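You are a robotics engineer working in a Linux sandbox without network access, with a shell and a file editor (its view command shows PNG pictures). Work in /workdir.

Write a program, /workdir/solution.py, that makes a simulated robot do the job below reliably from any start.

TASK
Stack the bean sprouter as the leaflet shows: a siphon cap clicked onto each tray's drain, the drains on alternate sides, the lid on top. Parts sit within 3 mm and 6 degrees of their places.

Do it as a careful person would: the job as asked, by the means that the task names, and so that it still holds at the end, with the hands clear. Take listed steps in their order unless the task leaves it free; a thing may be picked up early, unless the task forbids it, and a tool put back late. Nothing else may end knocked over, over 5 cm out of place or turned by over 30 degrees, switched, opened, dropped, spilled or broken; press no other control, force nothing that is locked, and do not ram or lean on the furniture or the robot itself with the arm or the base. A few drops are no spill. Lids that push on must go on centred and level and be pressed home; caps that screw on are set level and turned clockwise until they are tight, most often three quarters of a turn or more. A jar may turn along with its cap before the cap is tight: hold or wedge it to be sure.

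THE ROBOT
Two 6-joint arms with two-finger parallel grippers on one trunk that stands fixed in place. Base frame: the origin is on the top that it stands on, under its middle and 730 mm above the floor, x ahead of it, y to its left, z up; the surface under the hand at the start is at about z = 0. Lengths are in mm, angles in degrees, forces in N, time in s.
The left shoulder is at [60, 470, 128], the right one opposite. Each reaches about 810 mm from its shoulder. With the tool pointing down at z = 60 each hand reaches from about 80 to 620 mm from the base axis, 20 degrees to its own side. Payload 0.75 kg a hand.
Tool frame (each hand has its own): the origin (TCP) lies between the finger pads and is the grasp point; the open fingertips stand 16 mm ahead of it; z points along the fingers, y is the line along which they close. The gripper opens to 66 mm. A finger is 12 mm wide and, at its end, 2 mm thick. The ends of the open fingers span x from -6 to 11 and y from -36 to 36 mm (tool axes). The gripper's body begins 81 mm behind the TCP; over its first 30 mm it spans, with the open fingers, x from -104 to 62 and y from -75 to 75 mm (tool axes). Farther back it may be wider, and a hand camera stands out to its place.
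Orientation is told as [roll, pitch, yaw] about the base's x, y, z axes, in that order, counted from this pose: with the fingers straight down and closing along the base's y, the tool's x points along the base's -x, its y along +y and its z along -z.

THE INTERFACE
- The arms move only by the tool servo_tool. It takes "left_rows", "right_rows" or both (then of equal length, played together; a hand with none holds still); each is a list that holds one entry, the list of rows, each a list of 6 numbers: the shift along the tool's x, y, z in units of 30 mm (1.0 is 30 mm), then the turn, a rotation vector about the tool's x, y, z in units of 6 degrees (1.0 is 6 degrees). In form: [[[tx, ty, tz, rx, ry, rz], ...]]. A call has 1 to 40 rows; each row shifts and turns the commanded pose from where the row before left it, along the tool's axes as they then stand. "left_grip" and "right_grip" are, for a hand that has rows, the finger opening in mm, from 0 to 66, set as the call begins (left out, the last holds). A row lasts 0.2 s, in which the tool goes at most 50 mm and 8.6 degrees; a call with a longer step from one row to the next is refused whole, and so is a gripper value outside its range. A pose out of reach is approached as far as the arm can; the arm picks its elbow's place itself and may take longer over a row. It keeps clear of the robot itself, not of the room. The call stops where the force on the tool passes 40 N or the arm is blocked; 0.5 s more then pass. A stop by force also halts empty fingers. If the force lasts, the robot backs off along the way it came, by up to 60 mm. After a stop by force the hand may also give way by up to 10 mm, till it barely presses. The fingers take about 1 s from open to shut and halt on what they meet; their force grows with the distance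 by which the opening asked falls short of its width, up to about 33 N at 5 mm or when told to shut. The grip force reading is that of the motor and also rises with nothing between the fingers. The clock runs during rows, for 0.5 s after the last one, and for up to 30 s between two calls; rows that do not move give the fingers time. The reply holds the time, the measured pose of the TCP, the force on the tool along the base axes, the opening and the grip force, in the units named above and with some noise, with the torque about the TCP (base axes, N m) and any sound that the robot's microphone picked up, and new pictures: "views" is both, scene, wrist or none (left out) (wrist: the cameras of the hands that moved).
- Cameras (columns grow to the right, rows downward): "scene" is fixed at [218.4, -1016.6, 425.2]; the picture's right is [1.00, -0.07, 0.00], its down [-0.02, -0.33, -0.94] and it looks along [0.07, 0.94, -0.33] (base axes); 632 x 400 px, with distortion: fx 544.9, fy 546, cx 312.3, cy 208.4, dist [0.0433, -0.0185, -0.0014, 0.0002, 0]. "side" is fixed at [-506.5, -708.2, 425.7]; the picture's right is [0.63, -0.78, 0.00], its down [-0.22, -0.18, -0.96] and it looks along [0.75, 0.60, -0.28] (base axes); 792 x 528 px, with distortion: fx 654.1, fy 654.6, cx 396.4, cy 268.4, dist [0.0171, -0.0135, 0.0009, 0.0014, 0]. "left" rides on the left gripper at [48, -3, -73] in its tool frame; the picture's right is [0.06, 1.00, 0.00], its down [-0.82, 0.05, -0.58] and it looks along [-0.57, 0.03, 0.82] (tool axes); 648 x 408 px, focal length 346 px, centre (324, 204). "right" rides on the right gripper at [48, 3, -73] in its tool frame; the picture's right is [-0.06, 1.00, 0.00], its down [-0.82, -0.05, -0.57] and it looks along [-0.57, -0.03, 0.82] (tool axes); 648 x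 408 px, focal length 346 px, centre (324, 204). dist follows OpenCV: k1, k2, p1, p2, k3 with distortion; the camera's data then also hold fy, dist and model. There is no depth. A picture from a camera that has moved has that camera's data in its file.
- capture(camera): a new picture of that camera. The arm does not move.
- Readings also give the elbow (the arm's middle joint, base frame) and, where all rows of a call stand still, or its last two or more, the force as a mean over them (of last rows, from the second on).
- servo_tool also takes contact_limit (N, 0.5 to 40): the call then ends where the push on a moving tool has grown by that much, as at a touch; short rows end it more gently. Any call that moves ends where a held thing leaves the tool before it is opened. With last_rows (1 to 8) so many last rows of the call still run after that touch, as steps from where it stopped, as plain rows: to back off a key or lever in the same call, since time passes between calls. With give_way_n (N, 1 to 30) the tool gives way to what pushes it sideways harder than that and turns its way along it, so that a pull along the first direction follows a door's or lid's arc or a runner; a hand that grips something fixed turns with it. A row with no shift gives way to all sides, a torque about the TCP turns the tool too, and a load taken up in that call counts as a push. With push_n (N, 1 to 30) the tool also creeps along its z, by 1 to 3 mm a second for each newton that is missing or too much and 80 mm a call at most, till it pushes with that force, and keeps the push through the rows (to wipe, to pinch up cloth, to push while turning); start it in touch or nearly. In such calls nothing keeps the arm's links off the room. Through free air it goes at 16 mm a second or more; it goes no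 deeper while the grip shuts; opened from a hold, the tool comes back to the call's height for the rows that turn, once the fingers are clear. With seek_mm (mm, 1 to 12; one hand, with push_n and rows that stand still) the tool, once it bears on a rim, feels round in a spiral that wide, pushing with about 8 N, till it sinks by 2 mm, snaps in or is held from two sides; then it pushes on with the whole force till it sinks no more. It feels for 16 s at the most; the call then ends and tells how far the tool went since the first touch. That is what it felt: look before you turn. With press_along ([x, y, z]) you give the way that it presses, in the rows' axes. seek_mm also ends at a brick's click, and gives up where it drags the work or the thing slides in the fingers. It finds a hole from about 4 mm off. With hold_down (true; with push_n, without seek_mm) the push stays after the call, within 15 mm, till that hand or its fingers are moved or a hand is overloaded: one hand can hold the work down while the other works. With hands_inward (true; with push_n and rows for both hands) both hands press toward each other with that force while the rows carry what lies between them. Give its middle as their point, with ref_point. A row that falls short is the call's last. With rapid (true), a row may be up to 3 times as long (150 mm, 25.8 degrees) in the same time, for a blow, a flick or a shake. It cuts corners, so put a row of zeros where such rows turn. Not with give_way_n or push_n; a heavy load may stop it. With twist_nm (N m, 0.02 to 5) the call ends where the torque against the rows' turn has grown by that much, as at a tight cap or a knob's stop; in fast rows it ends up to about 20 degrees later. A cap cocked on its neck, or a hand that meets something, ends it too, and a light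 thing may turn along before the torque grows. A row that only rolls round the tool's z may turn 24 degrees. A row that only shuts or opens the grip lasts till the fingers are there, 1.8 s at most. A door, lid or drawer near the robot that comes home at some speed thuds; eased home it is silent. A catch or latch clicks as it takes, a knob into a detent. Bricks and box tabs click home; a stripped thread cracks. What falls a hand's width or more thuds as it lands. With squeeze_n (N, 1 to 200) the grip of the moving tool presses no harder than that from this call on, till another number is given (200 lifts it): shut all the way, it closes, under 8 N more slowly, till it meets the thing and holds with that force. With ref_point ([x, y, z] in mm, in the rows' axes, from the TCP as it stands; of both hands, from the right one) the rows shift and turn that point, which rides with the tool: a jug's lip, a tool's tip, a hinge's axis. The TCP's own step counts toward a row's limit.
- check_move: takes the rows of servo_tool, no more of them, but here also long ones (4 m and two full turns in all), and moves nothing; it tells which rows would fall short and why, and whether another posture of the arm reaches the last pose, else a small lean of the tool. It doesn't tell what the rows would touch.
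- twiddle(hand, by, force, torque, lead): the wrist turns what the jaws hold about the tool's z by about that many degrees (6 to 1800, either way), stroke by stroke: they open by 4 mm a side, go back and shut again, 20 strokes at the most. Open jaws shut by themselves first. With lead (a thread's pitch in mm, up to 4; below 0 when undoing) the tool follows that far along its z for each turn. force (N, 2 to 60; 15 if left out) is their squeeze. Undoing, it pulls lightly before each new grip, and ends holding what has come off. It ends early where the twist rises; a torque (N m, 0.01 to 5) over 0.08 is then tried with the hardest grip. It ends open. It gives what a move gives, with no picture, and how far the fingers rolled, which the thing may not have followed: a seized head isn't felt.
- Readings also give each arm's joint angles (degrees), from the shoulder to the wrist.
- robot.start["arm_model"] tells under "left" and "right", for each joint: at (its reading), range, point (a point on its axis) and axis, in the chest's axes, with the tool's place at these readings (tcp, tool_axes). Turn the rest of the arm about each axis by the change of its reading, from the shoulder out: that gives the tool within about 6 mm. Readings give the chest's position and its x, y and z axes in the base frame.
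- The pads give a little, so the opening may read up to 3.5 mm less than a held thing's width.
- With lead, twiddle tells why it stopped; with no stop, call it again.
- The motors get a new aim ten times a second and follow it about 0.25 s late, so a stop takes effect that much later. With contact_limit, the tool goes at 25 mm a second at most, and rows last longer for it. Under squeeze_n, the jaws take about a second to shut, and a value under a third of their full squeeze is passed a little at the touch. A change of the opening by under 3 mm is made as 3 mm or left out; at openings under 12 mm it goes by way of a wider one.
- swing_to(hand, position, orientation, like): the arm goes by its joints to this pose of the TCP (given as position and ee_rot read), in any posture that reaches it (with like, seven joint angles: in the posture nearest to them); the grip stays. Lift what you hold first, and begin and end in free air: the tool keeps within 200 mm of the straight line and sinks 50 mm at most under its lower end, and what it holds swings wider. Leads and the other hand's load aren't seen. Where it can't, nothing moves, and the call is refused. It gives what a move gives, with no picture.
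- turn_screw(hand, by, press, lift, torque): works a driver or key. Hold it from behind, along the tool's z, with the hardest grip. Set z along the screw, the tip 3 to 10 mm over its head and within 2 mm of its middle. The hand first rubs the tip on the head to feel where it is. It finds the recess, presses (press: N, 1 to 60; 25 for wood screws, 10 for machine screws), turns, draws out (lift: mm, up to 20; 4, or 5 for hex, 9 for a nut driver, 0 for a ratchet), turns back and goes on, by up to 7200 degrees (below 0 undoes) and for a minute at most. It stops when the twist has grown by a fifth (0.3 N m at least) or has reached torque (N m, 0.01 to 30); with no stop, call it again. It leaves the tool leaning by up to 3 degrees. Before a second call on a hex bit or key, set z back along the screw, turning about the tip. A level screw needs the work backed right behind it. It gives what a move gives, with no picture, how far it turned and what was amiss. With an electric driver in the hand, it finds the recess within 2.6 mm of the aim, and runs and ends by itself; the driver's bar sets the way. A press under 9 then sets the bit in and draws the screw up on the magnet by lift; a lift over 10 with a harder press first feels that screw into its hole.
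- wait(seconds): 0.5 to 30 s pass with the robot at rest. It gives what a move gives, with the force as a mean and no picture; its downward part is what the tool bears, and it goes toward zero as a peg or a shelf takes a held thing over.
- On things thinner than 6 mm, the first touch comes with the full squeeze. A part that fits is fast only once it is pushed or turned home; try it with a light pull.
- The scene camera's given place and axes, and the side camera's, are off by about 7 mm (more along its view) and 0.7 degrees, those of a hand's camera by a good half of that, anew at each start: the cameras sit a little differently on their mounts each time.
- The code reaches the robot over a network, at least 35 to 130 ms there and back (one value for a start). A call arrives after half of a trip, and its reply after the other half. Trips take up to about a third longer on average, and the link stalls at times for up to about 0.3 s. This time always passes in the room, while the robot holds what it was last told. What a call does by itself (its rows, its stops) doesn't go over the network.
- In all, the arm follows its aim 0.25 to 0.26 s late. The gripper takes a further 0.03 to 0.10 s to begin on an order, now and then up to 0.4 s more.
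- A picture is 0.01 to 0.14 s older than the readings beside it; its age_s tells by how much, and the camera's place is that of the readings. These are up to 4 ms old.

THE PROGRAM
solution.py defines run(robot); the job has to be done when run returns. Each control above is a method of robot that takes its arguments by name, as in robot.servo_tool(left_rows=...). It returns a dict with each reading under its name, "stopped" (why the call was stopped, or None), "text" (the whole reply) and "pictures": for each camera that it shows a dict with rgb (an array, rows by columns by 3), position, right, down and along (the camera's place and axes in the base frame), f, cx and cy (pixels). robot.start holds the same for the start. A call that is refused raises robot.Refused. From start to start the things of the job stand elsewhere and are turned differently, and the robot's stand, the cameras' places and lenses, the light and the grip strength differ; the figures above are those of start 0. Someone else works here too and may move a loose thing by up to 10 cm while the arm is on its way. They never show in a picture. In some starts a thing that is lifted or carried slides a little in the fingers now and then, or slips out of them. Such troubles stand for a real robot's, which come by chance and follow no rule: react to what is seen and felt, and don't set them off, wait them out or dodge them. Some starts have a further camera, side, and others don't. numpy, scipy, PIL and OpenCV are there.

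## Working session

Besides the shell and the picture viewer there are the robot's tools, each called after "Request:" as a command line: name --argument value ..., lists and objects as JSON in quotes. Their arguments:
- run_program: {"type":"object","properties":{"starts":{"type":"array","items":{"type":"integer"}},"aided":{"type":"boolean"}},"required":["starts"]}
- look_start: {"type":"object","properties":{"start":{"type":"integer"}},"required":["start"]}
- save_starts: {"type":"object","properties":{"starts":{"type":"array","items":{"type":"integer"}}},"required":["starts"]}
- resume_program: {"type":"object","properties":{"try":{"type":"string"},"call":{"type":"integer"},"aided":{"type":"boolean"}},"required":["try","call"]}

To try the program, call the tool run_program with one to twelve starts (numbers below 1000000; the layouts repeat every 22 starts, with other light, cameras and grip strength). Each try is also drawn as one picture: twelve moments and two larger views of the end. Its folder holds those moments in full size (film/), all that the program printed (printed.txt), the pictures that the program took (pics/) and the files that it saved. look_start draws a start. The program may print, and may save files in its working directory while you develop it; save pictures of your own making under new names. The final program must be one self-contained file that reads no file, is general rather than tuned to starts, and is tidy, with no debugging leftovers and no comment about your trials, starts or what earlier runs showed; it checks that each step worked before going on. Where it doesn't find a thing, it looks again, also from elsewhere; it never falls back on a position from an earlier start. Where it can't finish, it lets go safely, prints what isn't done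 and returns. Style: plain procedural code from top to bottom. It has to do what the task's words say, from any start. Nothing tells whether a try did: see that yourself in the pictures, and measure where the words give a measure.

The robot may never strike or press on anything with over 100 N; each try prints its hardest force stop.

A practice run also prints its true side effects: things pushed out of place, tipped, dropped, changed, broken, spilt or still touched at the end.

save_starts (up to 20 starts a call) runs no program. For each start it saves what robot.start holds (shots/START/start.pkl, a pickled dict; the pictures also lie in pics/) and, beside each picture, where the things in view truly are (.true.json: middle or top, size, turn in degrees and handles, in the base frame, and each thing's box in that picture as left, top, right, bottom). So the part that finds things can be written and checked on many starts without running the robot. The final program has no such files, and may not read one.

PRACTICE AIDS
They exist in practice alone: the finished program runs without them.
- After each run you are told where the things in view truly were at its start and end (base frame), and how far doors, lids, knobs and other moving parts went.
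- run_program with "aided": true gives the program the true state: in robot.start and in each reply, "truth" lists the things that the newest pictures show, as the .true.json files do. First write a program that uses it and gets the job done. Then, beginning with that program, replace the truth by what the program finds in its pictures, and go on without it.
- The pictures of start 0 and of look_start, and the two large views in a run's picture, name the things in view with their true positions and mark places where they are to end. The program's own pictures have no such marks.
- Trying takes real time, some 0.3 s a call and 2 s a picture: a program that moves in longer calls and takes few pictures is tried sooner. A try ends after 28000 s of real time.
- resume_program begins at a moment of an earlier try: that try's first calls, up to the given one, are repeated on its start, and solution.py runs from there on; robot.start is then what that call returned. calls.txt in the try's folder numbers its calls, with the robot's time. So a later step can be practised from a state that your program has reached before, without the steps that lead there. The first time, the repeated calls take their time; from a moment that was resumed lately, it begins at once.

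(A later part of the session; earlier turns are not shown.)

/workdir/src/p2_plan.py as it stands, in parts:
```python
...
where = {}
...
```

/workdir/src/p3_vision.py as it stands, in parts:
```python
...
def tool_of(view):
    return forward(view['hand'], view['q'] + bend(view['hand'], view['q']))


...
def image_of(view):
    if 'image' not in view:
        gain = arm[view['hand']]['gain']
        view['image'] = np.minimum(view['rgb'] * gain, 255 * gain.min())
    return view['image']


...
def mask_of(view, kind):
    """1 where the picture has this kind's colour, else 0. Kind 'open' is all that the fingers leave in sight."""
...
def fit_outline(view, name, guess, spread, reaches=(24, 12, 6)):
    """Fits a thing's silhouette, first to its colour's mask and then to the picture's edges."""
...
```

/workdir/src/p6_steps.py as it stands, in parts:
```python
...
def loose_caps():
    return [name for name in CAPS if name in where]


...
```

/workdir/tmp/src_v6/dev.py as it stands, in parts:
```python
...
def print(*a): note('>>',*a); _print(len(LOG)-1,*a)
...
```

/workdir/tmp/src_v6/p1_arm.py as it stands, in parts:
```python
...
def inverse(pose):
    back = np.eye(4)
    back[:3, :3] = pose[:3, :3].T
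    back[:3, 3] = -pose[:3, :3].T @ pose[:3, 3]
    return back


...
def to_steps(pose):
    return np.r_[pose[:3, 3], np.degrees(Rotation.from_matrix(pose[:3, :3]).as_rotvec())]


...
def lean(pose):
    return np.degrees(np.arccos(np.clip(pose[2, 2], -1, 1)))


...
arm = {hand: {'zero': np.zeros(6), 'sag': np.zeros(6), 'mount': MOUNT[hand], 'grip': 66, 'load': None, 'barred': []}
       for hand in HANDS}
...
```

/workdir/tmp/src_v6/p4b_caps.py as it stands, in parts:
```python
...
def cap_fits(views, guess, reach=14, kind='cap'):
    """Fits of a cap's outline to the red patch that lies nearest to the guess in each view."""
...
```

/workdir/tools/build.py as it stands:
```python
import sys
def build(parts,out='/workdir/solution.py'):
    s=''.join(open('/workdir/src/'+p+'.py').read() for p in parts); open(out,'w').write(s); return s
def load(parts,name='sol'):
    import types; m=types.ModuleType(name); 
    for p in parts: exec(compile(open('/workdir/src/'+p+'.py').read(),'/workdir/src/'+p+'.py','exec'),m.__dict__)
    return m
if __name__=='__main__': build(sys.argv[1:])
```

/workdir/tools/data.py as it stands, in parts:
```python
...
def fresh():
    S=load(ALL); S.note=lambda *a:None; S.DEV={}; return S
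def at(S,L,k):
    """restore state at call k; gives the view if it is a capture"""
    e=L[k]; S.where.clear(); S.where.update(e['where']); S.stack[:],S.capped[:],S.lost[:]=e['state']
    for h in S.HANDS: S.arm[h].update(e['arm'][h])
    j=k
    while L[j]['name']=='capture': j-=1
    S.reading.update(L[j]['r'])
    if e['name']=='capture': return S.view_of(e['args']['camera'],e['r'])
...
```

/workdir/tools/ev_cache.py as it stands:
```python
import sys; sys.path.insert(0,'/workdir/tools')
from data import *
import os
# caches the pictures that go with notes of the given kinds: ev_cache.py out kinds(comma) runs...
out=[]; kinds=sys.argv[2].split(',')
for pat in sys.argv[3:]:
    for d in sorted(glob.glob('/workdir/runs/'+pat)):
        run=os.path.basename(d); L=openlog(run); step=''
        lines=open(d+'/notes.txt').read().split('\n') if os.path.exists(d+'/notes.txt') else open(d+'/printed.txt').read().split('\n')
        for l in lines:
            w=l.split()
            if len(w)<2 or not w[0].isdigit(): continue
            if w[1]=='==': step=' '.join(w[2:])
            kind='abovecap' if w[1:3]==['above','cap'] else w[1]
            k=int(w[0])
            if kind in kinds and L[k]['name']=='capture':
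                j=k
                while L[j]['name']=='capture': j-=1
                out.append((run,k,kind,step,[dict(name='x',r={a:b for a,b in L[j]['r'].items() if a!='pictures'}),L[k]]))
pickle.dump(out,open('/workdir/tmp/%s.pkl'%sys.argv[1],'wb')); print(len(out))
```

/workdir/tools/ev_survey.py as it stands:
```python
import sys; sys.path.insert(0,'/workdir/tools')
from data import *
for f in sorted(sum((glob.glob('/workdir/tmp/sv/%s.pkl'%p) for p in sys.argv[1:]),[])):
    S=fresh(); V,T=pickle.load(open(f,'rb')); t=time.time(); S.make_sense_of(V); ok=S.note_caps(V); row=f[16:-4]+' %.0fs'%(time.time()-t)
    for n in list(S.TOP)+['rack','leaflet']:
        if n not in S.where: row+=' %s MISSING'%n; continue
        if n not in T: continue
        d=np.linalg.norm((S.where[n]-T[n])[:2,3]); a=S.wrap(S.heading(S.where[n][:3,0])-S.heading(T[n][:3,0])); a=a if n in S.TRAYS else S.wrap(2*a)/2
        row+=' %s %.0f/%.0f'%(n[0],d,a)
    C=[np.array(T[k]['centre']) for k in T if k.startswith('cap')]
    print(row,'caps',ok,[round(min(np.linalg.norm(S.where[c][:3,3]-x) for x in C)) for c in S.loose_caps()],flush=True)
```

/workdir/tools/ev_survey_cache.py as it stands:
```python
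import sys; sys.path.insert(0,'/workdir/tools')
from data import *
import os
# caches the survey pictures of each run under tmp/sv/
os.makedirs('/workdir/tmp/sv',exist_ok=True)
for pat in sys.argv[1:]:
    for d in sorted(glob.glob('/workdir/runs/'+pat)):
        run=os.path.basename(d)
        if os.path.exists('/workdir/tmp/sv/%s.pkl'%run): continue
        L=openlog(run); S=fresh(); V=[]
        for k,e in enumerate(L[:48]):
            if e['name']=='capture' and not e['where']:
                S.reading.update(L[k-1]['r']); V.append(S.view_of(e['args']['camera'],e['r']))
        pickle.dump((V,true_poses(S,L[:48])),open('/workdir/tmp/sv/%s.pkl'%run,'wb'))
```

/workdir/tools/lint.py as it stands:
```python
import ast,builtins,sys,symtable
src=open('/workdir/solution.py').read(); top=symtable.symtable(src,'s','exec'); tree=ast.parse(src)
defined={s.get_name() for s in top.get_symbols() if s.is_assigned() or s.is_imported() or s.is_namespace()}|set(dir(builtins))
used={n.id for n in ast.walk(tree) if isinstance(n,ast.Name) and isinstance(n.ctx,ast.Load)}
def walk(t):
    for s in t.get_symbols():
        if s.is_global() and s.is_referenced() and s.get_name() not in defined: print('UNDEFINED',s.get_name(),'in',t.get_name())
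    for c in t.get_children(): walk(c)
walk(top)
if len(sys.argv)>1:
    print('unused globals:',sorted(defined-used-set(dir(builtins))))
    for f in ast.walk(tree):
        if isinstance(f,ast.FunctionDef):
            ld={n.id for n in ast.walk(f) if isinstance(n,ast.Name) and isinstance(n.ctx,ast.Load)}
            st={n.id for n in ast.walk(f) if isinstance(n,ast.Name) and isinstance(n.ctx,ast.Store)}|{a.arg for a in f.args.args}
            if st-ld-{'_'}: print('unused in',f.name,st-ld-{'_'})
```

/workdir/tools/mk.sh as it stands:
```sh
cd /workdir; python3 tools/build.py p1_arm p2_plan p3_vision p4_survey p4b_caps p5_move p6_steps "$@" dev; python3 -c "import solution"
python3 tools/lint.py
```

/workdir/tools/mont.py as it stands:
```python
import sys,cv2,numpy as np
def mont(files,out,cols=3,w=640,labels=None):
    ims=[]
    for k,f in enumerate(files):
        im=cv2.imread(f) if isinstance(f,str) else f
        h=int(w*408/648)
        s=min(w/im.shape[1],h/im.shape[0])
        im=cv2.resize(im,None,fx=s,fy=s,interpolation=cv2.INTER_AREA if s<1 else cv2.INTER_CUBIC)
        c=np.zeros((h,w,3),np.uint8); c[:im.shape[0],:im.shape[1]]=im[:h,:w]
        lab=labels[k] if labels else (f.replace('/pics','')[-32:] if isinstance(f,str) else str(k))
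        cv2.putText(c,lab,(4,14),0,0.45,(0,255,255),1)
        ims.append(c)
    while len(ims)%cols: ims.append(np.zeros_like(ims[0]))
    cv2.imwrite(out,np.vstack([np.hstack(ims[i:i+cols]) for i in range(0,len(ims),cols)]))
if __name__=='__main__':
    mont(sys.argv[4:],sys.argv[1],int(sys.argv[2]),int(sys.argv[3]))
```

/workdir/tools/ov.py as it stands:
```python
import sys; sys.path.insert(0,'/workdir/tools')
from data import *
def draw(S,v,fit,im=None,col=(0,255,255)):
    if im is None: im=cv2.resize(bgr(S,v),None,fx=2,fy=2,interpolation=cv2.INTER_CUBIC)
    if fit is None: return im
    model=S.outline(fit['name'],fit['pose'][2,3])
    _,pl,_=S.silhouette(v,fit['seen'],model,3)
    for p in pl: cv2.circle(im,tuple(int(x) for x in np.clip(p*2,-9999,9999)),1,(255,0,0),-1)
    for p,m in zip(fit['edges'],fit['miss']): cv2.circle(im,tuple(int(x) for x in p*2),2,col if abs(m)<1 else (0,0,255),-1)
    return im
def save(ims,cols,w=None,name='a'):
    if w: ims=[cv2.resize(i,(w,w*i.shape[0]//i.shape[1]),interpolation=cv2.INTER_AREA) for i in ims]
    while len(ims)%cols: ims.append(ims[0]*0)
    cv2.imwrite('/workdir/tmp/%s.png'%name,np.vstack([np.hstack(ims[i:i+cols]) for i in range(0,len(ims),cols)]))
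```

View /workdir/tmp/a.png

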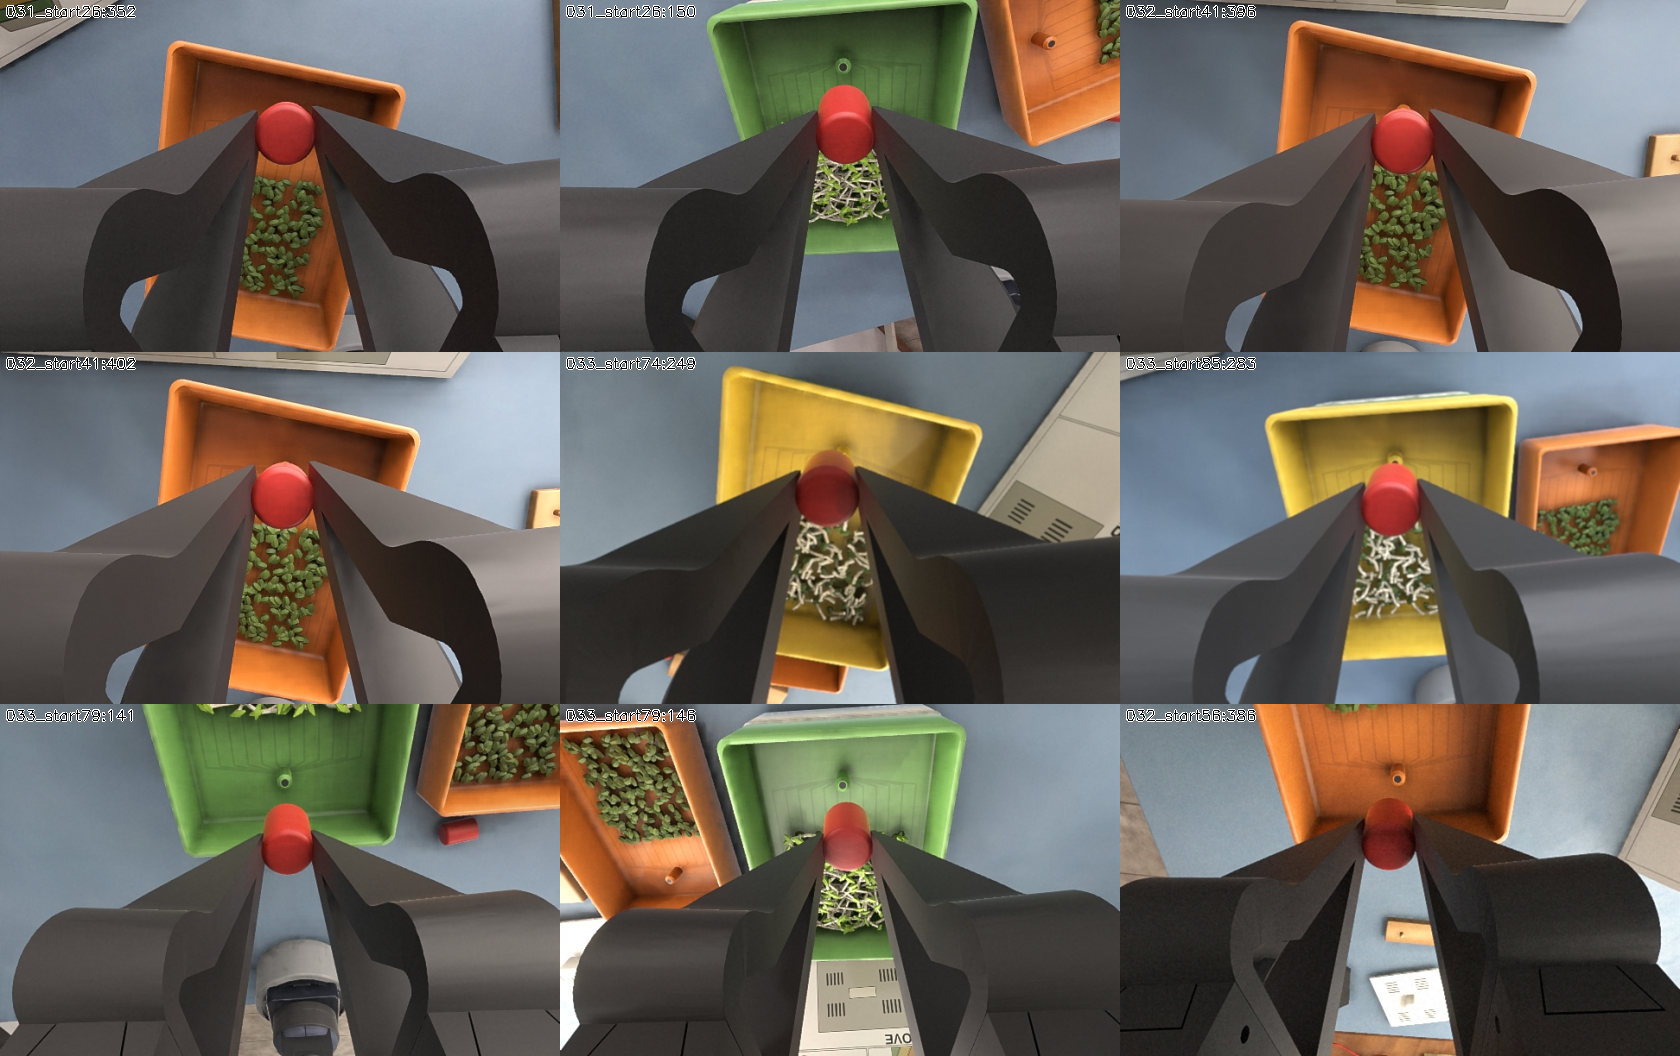

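```bash
cd /workdir && export OMP_NUM_THREADS=1; rm -f tmp/boxes.pkl tmp/obs.pkl tmp/hover.pkl tmp/look.pkl; df -h /workdir | tail -1; python3 tools/ev_survey_cache.py '032_start*' '033_start*'; (python3 tools/ev_survey.py '032_*' > tmp/o1.txt & python3 tools/ev_survey.py '033_*' > tmp/o2.txt; wait); cat tmp/o1.txt tmp/o2.txt
```

```text
/dev/vda        252G   12G   70G  14% /
032_start35 7s d 2/-1 g 3/-0 y 3/-0 o 2/-1 l 5/-0 r 3/0 l 8/-3 caps True [1, 4, 3]
032_start41 7s d 3/0 g 1/0 y 2/1 o 2/0 l 3/0 r 0/-2 l 9/-2 caps True [3, 4, 5]
032_start44 7s d 7/1 g 7/0 y 7/0 o 9/0 l 9/0 r 8/0 l 11/2 caps True [7, 7, 9]
032_start45 7s d 7/1 g 6/1 y 3/0 o 7/0 l 10/0 r 9/-1 l 9/-1 caps True [8, 8, 9]
032_start46 7s d 3/0 g 4/0 y 6/1 o 2/0 l 2/-0 r 2/0 l 6/3 caps True [3, 3, 4]
032_start47 7s d 7/0 g 7/1 y 6/0 o 8/1 l 10/0 r 8/0 l 10/-2 caps True [9, 9, 9]
032_start49 6s d 5/-0 g 5/-0 y 5/-1 o 3/-0 l 5/-0 r 3/0 l 8/0 caps True [6, 2, 5]
032_start53 7s d 6/0 g 6/-0 y 5/0 o 6/0 l 4/0 r 6/0 l 9/1 caps True [5, 5, 5]
032_start56 7s d 9/-1 g 10/-0 y 9/-0 o 9/-0 l 6/-1 r 7/0 l 15/-2 caps True [8, 8, 7]
032_start59 6s d 6/1 g 8/1 y 14/1 o 6/1 l 10/1 r 6/4 l 9/2 caps True [5, 7, 6]
032_start61 6s d 5/-0 g 2/-1 y 7/-1 o 6/-1 l 10/-1 r 6/-4 l 12/-3 caps True [10, 5, 5]
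032_start65 6s d 6/-1 g 6/-1 y 6/-0 o 5/0 l 6/-0 r 3/0 l 12/-2 caps True [4, 4, 8]
033_start70 7s d 3/-0 g 3/-0 y 3/-0 o 1/-0 l 4/-1 r 3/0 l 7/1 caps True [2, 3, 2]
033_start72 7s d 2/-0 g 4/-1 y 5/-1 o 0/-0 l 5/-0 r 3/0 l 4/0 caps True [3, 4, 3]
033_start73 7s d 5/0 g 2/1 y 2/1 o 6/0 l 6/1 r 6/0 l 8/3 caps True [4, 4, 7]
033_start74 7s d 6/0 g 3/1 y 3/0 o 6/1 l 8/1 r 9/-2 l 5/2 caps True [6, 6, 7]
033_start76 7s d 2/-0 g 3/0 y 4/0 o 1/0 l 1/0 r 3/0 l 7/2 caps True [1, 1, 2]
033_start77 7s d 5/-0 g 3/-0 y 2/-1 o 7/-1 l 12/-1 r 10/2 l 5/-2 caps True [6, 8, 10]
033_start79 7s d 2/-1 g 3/-0 y 5/-0 o 2/-1 l 4/-0 r 3/0 l 8/-3 caps True [1, 5, 3]
033_start80 6s d 3/1 g 5/0 y 7/1 o 5/1 l 8/1 r 6/0 l 12/0 caps True [7, 7, 5]
033_start82 6s d 4/0 g 4/0 y 6/0 o 5/-0 l 8/0 r 7/-1 l 3/2 caps True [3, 6, 6]
033_start84 6s d 3/1 g 3/1 y 4/1 o 4/1 l 5/0 r 6/3 l 8/2 caps True [3, 3, 4]
033_start85 6s d 2/0 g 1/0 y 2/0 o 2/0 l 1/0 r 0/-1 l 5/-2 caps True [2, 2, 1]
033_start86 6s d 5/0 g 6/0 y 6/0 o 6/1 l 5/1 r 6/0 l 9/2 caps True [7, 6, 6]
```

```bash
cd /workdir && export OMP_NUM_THREADS=1; python3 tools/ev_cache.py caps inspect,abovecap,in '032_start*' '033_start*'; cat > tmp/q.py <<'E'
import sys,os; sys.path.insert(0,'/workdir/tools')
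from ov import *
S=fresh(); D=pickle.load(open('/workdir/tmp/caps.pkl','rb')); R=[]; seen=set()
new=S.mask_of
def old(view,kind):
    if kind.startswith('cap') and 'cap' not in view['masks']:
        sm=cv2.GaussianBlur(S.image_of(view),(0,0),.8); h,s,v=cv2.split(cv2.cvtColor(sm/255,cv2.COLOR_RGB2HSV))
        view['masks']['cap']=(((h+22)%360<30)&(s>.35)&(v>.1)).astype(np.float32)
    return new(view,kind)
for run,k,kind,step,L in D:
    if (run,k) in seen: continue
    seen.add((run,k)); row=[]
    for m in (old,new):
        S.mask_of=m; v=at(S,L,1)
        if kind=='in':
            f=S.fit_outline(v,'cap',S.tool_of(v)@S.arm[v['hand']]['held'],(3,.5,3,1,8,1),(24,12,6,4))
        else:
            c=min(S.loose_caps(),key=lambda n:np.linalg.norm(S.where[n][:3,3]-S.tool_of(v)[:3,3]-(S.tool_of(v)[:3,2]*(100 if kind=='inspect' else 30))))
            f=S.cap_fits([v],S.where[c]); f=f[0] if f else None
        row.append(f)
    a,b=row
    R.append((kind,a['match'] if a else 0,b['match'] if b else 0))
    if bool(a)!=bool(b) or a and (abs(a['match']-b['match'])>.1 or np.linalg.norm((a['pose']-b['pose'])[:3,3])>1): print(run,k,kind,a and round(a['match'],2),b and round(b['match'],2),a and b and S.to_steps(S.inverse(a['pose'])@b['pose']))
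for kd in ('inspect','abovecap','in'):
    X=np.array([r[1:] for r in R if r[0]==kd]); print(kd,len(X),X.mean(0),(X<.5).sum(0))
E
python3 tmp/q.py
```

```text
606
032_start35 248 in 0.65 0.95 [-0.32 -0.1   0.68  0.66 -0.46 -0.07]
032_start35 354 abovecap 0.72 0.82 [-0.16  0.58  0.31  3.36  0.81 -0.09]
032_start41 162 in 0.66 0.91 [-0.03 -0.07  0.07  0.41 -0.08 -0.02]
032_start41 348 inspect 0.9 1.0 [-0.35 -0.12 -0.25  0.07 -0.39  2.95]
032_start41 368 abovecap 0.79 1.0 [ 0.25  0.02 -0.41 -0.02  0.5   5.01]
032_start44 102 abovecap 0.88 0.99 [-0.01 -0.01  0.04 -0.05 -0.22  0.66]
032_start44 324 inspect 0.82 0.98 [-0.58  0.01  0.67 -0.69 -0.25 -3.86]
032_start44 339 in 0.7 0.98 [-0.07  0.   -0.01 -0.06  1.17  0.12]
032_start44 354 in 0.84 0.95 [-0.03  0.02  0.04 -0.11 -0.13  0.  ]
032_start45 96 in 0.89 1.0 [ 0.07 -0.02  0.03  0.1   0.14 -0.01]
032_start45 318 in 0.52 0.55 [-0.75  0.08  1.1  -0.06  2.51  0.01]
032_start46 246 in 0.67 1.02 [-0.05 -0.03  0.18  0.19  0.08  0.02]
032_start46 360 in 0.87 1.01 [ 0.01  0.04  0.01 -0.19  0.09 -0.03]
032_start47 143 in 0.89 1.0 [ 0.05 -0.01  0.01  0.05 -0.09 -0.  ]
032_start47 250 in 0.81 1.01 [-0.06 -0.01  0.04 -0.06 -0.07  0.02]
032_start47 257 abovecap 0.87 1.0 [-0.03 -0.01  0.02 -0.06  0.    0.72]
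032_start47 353 abovecap 0.67 0.91 [ -2.65   0.63  -0.67  -0.06  -2.54 -16.68]
032_start49 129 in 0.85 0.96 [-0.09 -0.    0.16  0.06 -0.24 -0.02]
032_start49 219 in 0.74 0.99 [-0.05 -0.05  0.19  0.37  0.05  0.07]
032_start49 299 in 0.55 1.0 [ 0.18  0.12 -0.14  0.09 -0.17 -0.1 ]
032_start49 318 in 0.31 0.56 [-1.6   0.21  1.41  0.   10.3   0.  ]
032_start49 333 in 0.59 0.73 [ 0.05  0.01 -0.08 -0.08  0.18  0.03]
032_start53 97 in 0.88 1.0 [-0.04  0.   -0.01 -0.    0.07 -0.  ]
032_start53 117 in 0.82 0.72 [-2.1  -0.07  2.16 -0.43 12.15  0.03]
032_start53 372 in 0.68 0.8 [ 0.03  0.02 -0.06 -0.12  0.06 -0.04]
032_start56 100 abovecap 0.87 0.98 [  0.04   0.    -0.07   0.     0.17 -13.47]
032_start56 110 in None 0.53 None
032_start56 126 in 0.87 1.0 [ 0.15  0.03 -0.36 -0.3   0.19  0.03]
032_start56 265 abovecap 0.88 1.0 [-0.15 -0.02  0.17 -0.03 -0.08  3.56]
032_start56 275 in 0.4 0.56 [-0.84  0.11  1.33  0.01  2.86 -0.01]
032_start56 283 abovecap 0.71 0.87 [ 0.18 -0.04  0.06  0.29  1.33  0.33]
032_start56 291 in 0.75 0.95 [ 0.06  0.   -0.03  0.01  0.33  0.04]
032_start56 367 in None 0.53 None
032_start56 384 in 0.76 1.0 [-0.07 -0.02  0.18  0.17 -0.03  0.02]
032_start59 153 in 0.8 0.98 [-0.06  0.06  0.07 -0.31 -0.28 -0.03]
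032_start59 157 in 0.75 0.97 [-0.22  0.07  0.29 -0.41 -0.8   0.03]
032_start59 161 in 0.78 0.97 [-0.07  0.06  0.08 -0.35 -0.23  0.05]
032_start59 404 in 0.91 1.01 [-0.04  0.02  0.06 -0.1  -0.17 -0.02]
032_start61 110 abovecap 0.78 0.97 [-0.22 -0.08  0.35  0.17 -0.71  1.31]
032_start61 120 in 1.0 1.01 [-1.19 -0.04  1.25 -0.04  6.36  0.07]
032_start61 136 in 0.6 1.01 [-0.57 -0.08  1.29  0.62  0.05  0.05]
032_start61 207 inspect 0.88 0.99 [ 0.05  0.02  0.11  0.11 -0.56 -7.81]
032_start61 222 inspect 0.72 1.0 [-1.21  0.42 -1.28  0.74  2.49 -7.3 ]
032_start61 243 abovecap 0.78 0.94 [-0.14  0.    0.22  0.19 -0.59 -5.45]
032_start61 338 abovecap 0.74 0.99 [ -0.19   0.04   0.24  -0.07   0.01 -13.58]
032_start61 362 in 0.65 0.87 [-0.56 -0.08  1.21  0.7  -0.25  0.02]
033_start70 114 in 0.81 0.95 [-0.1   0.04  0.05  0.03  0.2   0.04]
033_start70 152 in 0.62 0.88 [-0.25  0.04  0.47 -0.26 -0.67  0.16]
033_start70 223 abovecap 0.73 0.92 [ 0.09 -0.02  0.4   0.39  1.37 -8.  ]
033_start70 232 in 0.86 0.96 [ 0.13  0.03 -0.23 -0.2   0.27 -0.01]
033_start70 394 in 0.85 0.96 [-0.02  0.05  0.   -0.27 -0.17 -0.01]
033_start70 441 in 0.76 0.88 [ 0.   -0.02  0.05  0.12  0.19  0.02]
033_start70 526 in 0.86 0.52 [-0.04  0.04 -0.42 -0.01  1.59 -0.06]
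033_start70 536 inspect 0.69 1.0 [-1.83 -0.1   2.62  0.39  3.32 -0.55]
033_start72 140 in 0.8 1.0 [ 0.    0.01 -0.   -0.07  0.01  0.02]
033_start72 146 in 0.85 0.98 [-0.03  0.    0.04 -0.   -0.07  0.01]
033_start72 150 in 0.79 0.99 [-0.01  0.    0.02  0.    0.   -0.01]
033_start72 154 in 0.82 0.98 [-0.07 -0.    0.11  0.06 -0.11 -0.07]
033_start72 158 in 0.84 1.0 [-0.01 -0.    0.03  0.02  0.    0.05]
033_start72 162 in 0.79 0.97 [-0.14 -0.01  0.23  0.16 -0.29 -0.03]
033_start72 166 in 0.8 0.98 [-0.14 -0.02  0.24  0.24 -0.26 -0.05]
033_start72 191 in 0.75 0.99 [-0.07 -0.02  0.16  0.15 -0.09 -0.  ]
033_start72 195 in 0.86 1.0 [ 0.04 -0.   -0.06 -0.01  0.12 -0.  ]
033_start72 199 in 0.79 0.98 [ 0.03  0.   -0.04 -0.01  0.13  0.  ]
033_start72 388 in 0.13 0.13 [ 0.32  0.29  1.31 -0.17 -0.42  0.02]
033_start72 406 in 0.74 0.89 [-0.59 -0.11  1.36  1.18 -0.69  0.04]
033_start73 101 in 0.88 0.99 [-0.01  0.    0.01 -0.01  0.03 -0.  ]
033_start73 140 in 0.87 0.99 [ 0.09  0.01 -0.17 -0.13  0.15  0.01]
033_start73 215 in 0.89 1.0 [ 0.02  0.   -0.   -0.03  0.25 -0.  ]
033_start73 318 inspect 0.85 0.99 [-0.1   0.01  0.13 -0.27 -0.3   0.99]
033_start73 342 abovecap 0.83 0.99 [-0.02  0.    0.03 -0.   -0.03 -0.04]
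033_start74 205 in 0.58 1.0 [-0.39 -0.28 -0.04  0.02 -0.13  0.21]
033_start74 333 abovecap 0.81 1.0 [ 0.1  -0.02 -0.18 -0.02  0.01 -3.  ]
033_start74 362 in 0.73 0.93 [-0.21 -0.17  0.97  1.35  0.67 -0.17]
033_start77 89 abovecap 0.77 0.88 [-0.12  0.01  0.12  0.13 -2.64 -8.82]
033_start77 100 in 0.86 0.99 [-0.02  0.01  0.01  0.02  0.01 -0.  ]
033_start77 109 abovecap 0.77 0.99 [-0.21  0.01  0.23  0.22 -0.08  0.08]
033_start77 135 in 0.8 0.91 [-0.47 -0.08  1.09  0.81 -0.82 -0.06]
033_start77 221 abovecap 0.82 0.96 [ 0.03 -0.01 -0.01 -0.07 -0.21  0.06]
033_start77 231 in None 0.66 None
033_start79 254 in 0.84 0.97 [-0.03 -0.02  0.09  0.13  0.05 -0.01]
033_start80 82 inspect 0.87 1.0 [-0.33 -0.03 -0.28  0.02 -0.62  2.95]
033_start80 112 in 0.68 0.87 [-0.04  0.    0.08  0.02 -0.04 -0.03]
033_start80 173 inspect 0.89 1.0 [-0.14 -0.    0.06  0.04  1.04  0.69]
033_start80 176 abovecap 0.86 0.99 [ 0.18  0.01 -0.28 -0.06  1.   -4.52]
033_start80 201 in 0.64 0.93 [ 0.16  0.06 -0.32 -0.42  0.2   0.02]
033_start82 61 in 0.82 0.94 [-0.11  0.01  0.08 -0.03 -0.3   0.03]
033_start82 154 in 0.66 0.87 [ 0.22  0.06  0.12 -0.28  1.89 -0.01]
033_start82 244 in 0.78 0.99 [-0.02  0.02  0.02 -0.13 -0.05 -0.01]
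033_start82 304 inspect 0.74 0.87 [-1.27 -0.18 -1.08  0.25 -1.05 -4.45]
033_start82 317 in 0.9 0.54 [-2.42 -0.1   4.08 -0.04 10.86  0.05]
033_start84 107 in 0.84 1.01 [-0.02  0.    0.01 -0.07 -0.08  0.03]
033_start84 145 in 0.82 0.96 [ 0.09  0.02 -0.17 -0.19  0.17  0.03]
033_start84 223 in 0.82 1.01 [-0.22  0.03  0.11 -0.07 -0.46  0.03]
033_start84 232 abovecap 0.77 1.0 [ 0.   -0.01  0.03 -0.06 -0.19  1.01]
033_start84 243 in 0.93 0.61 [-2.06 -0.07  2.04 -0.43 12.2   0.17]
033_start84 260 in 0.75 0.88 [ 0.28  0.   -0.73 -0.25  0.69  0.03]
033_start85 94 in 0.82 1.0 [-0.05  0.01 -0.02 -0.02 -0.01 -0.  ]
033_start85 165 in 0.75 0.95 [-0.13 -0.04  0.25  0.3  -0.23 -0.01]
033_start85 378 abovecap 0.83 0.99 [  0.1   -0.    -0.19   0.02   0.79 -11.09]
033_start85 403 in 0.62 0.96 [-1.26 -0.01  1.98  0.73 -1.3   0.  ]
033_start86 84 inspect 0.85 1.0 [ 0.2  -0.03 -0.24 -0.03  0.23  3.54]
033_start86 109 abovecap 0.84 0.95 [-0.19  0.02  0.23  0.27 -0.2  -0.58]
033_start86 118 in 1.01 1.0 [-1.8  -0.16  2.07 -0.59 10.1  -0.07]
033_start86 194 inspect 0.82 0.92 [-0.41 -0.11  0.27 -0.53  2.07  1.12]
033_start86 197 abovecap 0.65 0.97 [ -0.21   0.02   0.19   0.25  -0.02 -15.32]
033_start86 217 abovecap 0.73 0.86 [-0.03  0.02  0.19  0.01  0.26 -2.38]
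033_start86 304 inspect 0.71 0.95 [ 0.56  0.1   0.65  0.34 -1.07  8.18]
033_start86 317 in 0.79 0.9 [ 0.14  0.04 -0.15  0.14  0.79 -0.05]
033_start86 325 abovecap 0.77 0.91 [-0.26  0.01  0.34  0.24 -0.28 -1.39]
033_start86 334 in 0.96 0.55 [-2.12 -0.21  2.42 -0.28 12.21  0.03]
inspect 88 [0.95 0.98] [0 0]
abovecap 218 [0.92 0.94] [1 1]
in 280 [0.84 0.89] [13  5]
```

```bash
cd /workdir && export OMP_NUM_THREADS=1; cat > tmp/q.py <<'E'
import sys,os; sys.path.insert(0,'/workdir/tools')
from ov import *
S=fresh(); D=pickle.load(open('/workdir/tmp/caps.pkl','rb')); R=[]; seen=set(); ims=[]
want=[('032_start53',117),('032_start61',120),('033_start82',317),('033_start84',243),('033_start86',118),('033_start86',334),('032_start49',318),('033_start70',526),('033_start72',388),('033_start84',363)]
for run,k,kind,step,L in D:
    if (run,k) in seen or (run,k) not in want: continue
    seen.add((run,k)); v=at(S,L,1)
    g=S.tool_of(v)@S.arm[v['hand']]['held']
    f=S.fit_outline(v,'cap',g,(3,.5,3,1,8,1),(24,12,6,4))
    T=[t for t in L[1]['r']['truth'] if 'siphon' in t['name']]; t=min(T,key=lambda t:np.linalg.norm(t['centre']-g[:3,3]))
    print(run,k,'true tilt',t['tilt'],'guess %.0f fit %.0f'%(S.lean(g),S.lean(f['pose'])),round(f['match'],2))
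    im=draw(S,v,f)[160:480,490:810]; m=cv2.resize((S.mask_of(v,'cap')*255*(.3+.7*S.mask_of(v,'open'))).astype(np.uint8),None,fx=2,fy=2)[160:480,490:810]
    ims.append(np.vstack([im,cv2.cvtColor(m,cv2.COLOR_GRAY2BGR)]))
save(ims,5)
E
python3 tmp/q.py
```

```text
032_start49 318 true tilt 4 guess 1 fit 2 0.56
032_start53 117 true tilt 3 guess 0 fit 2 0.72
032_start61 120 true tilt 1 guess 0 fit 4 1.01
033_start70 526 true tilt 10 guess 0 fit 3 0.52
033_start72 388 true tilt 3 guess 2 fit 5 0.13
033_start82 317 true tilt 3 guess 0 fit 1 0.54
033_start84 243 true tilt 1 guess 1 fit 1 0.61
033_start84 363 true tilt 3 guess 1 fit 14 0.91
033_start86 118 true tilt 1 guess 1 fit 3 1.0
033_start86 334 true tilt 2 guess 1 fit 1 0.55
```

View /workdir/tmp/a.png

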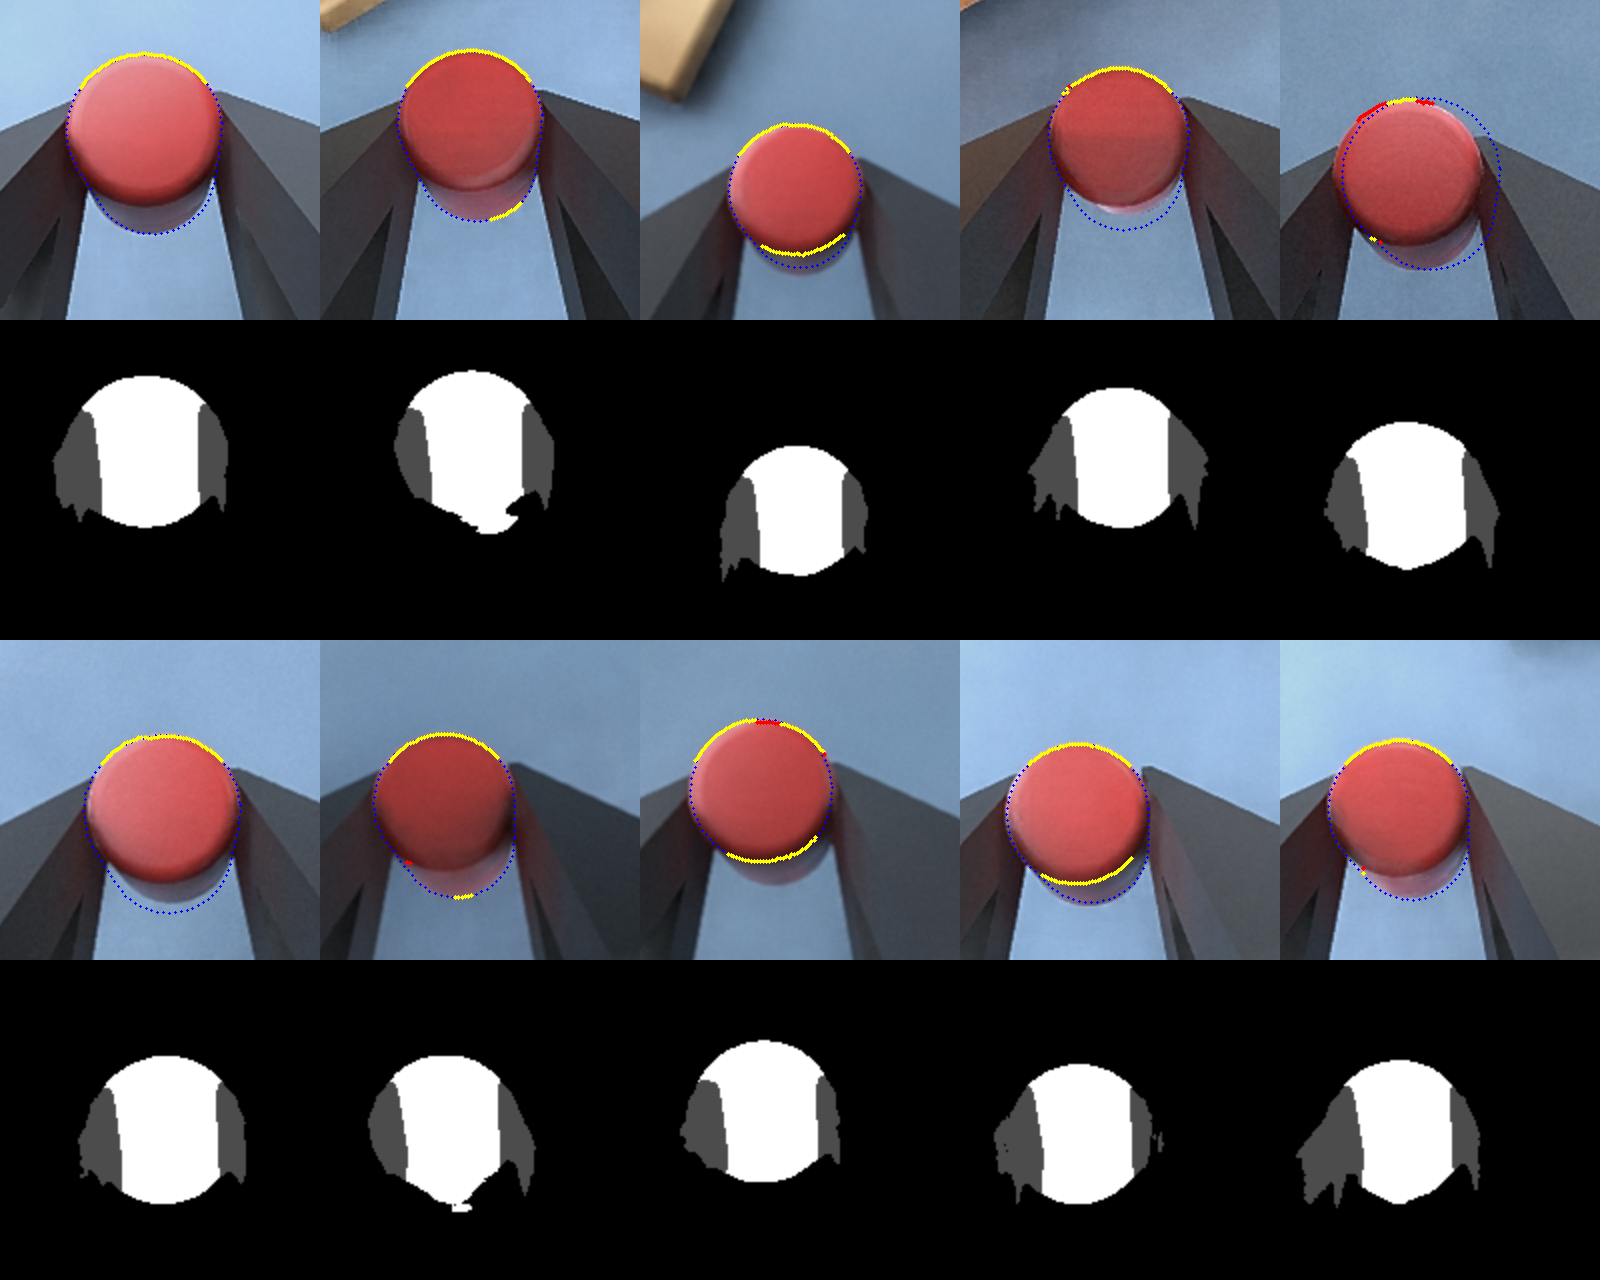

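```bash
cd /workdir && sh tools/mk.sh && cat > tools/sum.py <<'E'
import sys,os; sys.path.insert(0,'/workdir/tools')
from data import *
# one line a try: end offsets from the dish, straightening rounds, slip-on attempts, presses, hardest reading
for d in sorted(sum([glob.glob('/workdir/runs/%s_start*'%a) for a in sys.argv[1:]],[])):
    L=pickle.load(open(d+'/log.pkl','rb')); T={}; N=[l.split() for l in open(d+'/notes.txt') if l.strip()]
    for e in L:
        for t in e['r'].get('truth') or []:
            for n in ('dish','green','yellow','orange','lid'):
                if n in t['name']: T[n]=np.array(t['centre'])
    F=max((np.linalg.norm(e['r'].get(h+'_contact_force',0)),k) for k,e in enumerate(L) for h in ('left','right') if e['name']=='servo_tool')
    c=lambda w:sum(l[1:2]==[w] for l in N)
    off=[T[n][:2]-T['dish'][:2] for n in ('green','yellow','orange','lid')]
    print(os.path.basename(d),' '.join('%d:%d'%tuple(o) for o in off),'max %.1f'%max(np.linalg.norm(o) for o in off),'rounds',c('off'),'hover',c('edge'),'slips',c('low'),'press',[l[2] for l in N if l[1:2]==['pressed']],'F %.0f@%d'%F,'retry',c('>>')-1)
E
python3 tools/sum.py 033
```

```text
033_start70 0:1 16:384 -20:-177 131:-438 max 457.2 rounds 0 hover 14 slips 11 press [] F 30@17 retry 9
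033_start72 0:1 1:2 2:2 1:2 max 2.8 rounds 1 hover 12 slips 3 press ['3', '3', '3'] F 32@40 retry 1
033_start73 0:0 1:0 2:-1 2:0 max 2.2 rounds 1 hover 4 slips 4 press ['3', '4', '4'] F 34@78 retry 0
033_start74 0:0 -1:1 0:0 0:0 max 1.4 rounds 1 hover 3 slips 3 press ['3', '2', '3'] F 35@432 retry 1
033_start76 1:1 1:1 2:0 1:1 max 2.0 rounds 1 hover 3 slips 3 press ['3', '4', '2'] F 35@267 retry 0
033_start77 0:-1 2:0 2:-1 3:-2 max 3.6 rounds 1 hover 3 slips 3 press ['4', '3', '4'] F 33@251 retry 2
033_start79 1:0 0:1 1:2 1:3 max 3.2 rounds 1 hover 5 slips 3 press ['3', '2', '3'] F 34@98 retry 0
033_start80 0:1 0:0 1:0 1:1 max 1.4 rounds 1 hover 3 slips 3 press ['3', '2', '2'] F 33@216 retry 0
033_start82 -1:1 0:2 1:2 0:2 max 2.2 rounds 2 hover 3 slips 3 press ['4', '3', '4'] F 36@194 retry 0
033_start84 0:0 0:-1 -1:-2 65:-463 max 467.5 rounds 0 hover 57 slips 2 press ['4', '3'] F 31@264 retry 9
033_start85 1:1 0:0 0:0 1:1 max 1.4 rounds 2 hover 3 slips 3 press ['3', '3', '3'] F 31@285 retry 1
033_start86 1:0 2:1 2:1 2:2 max 2.8 rounds 1 hover 5 slips 5 press ['3', '2', '3'] F 27@40 retry 0
```

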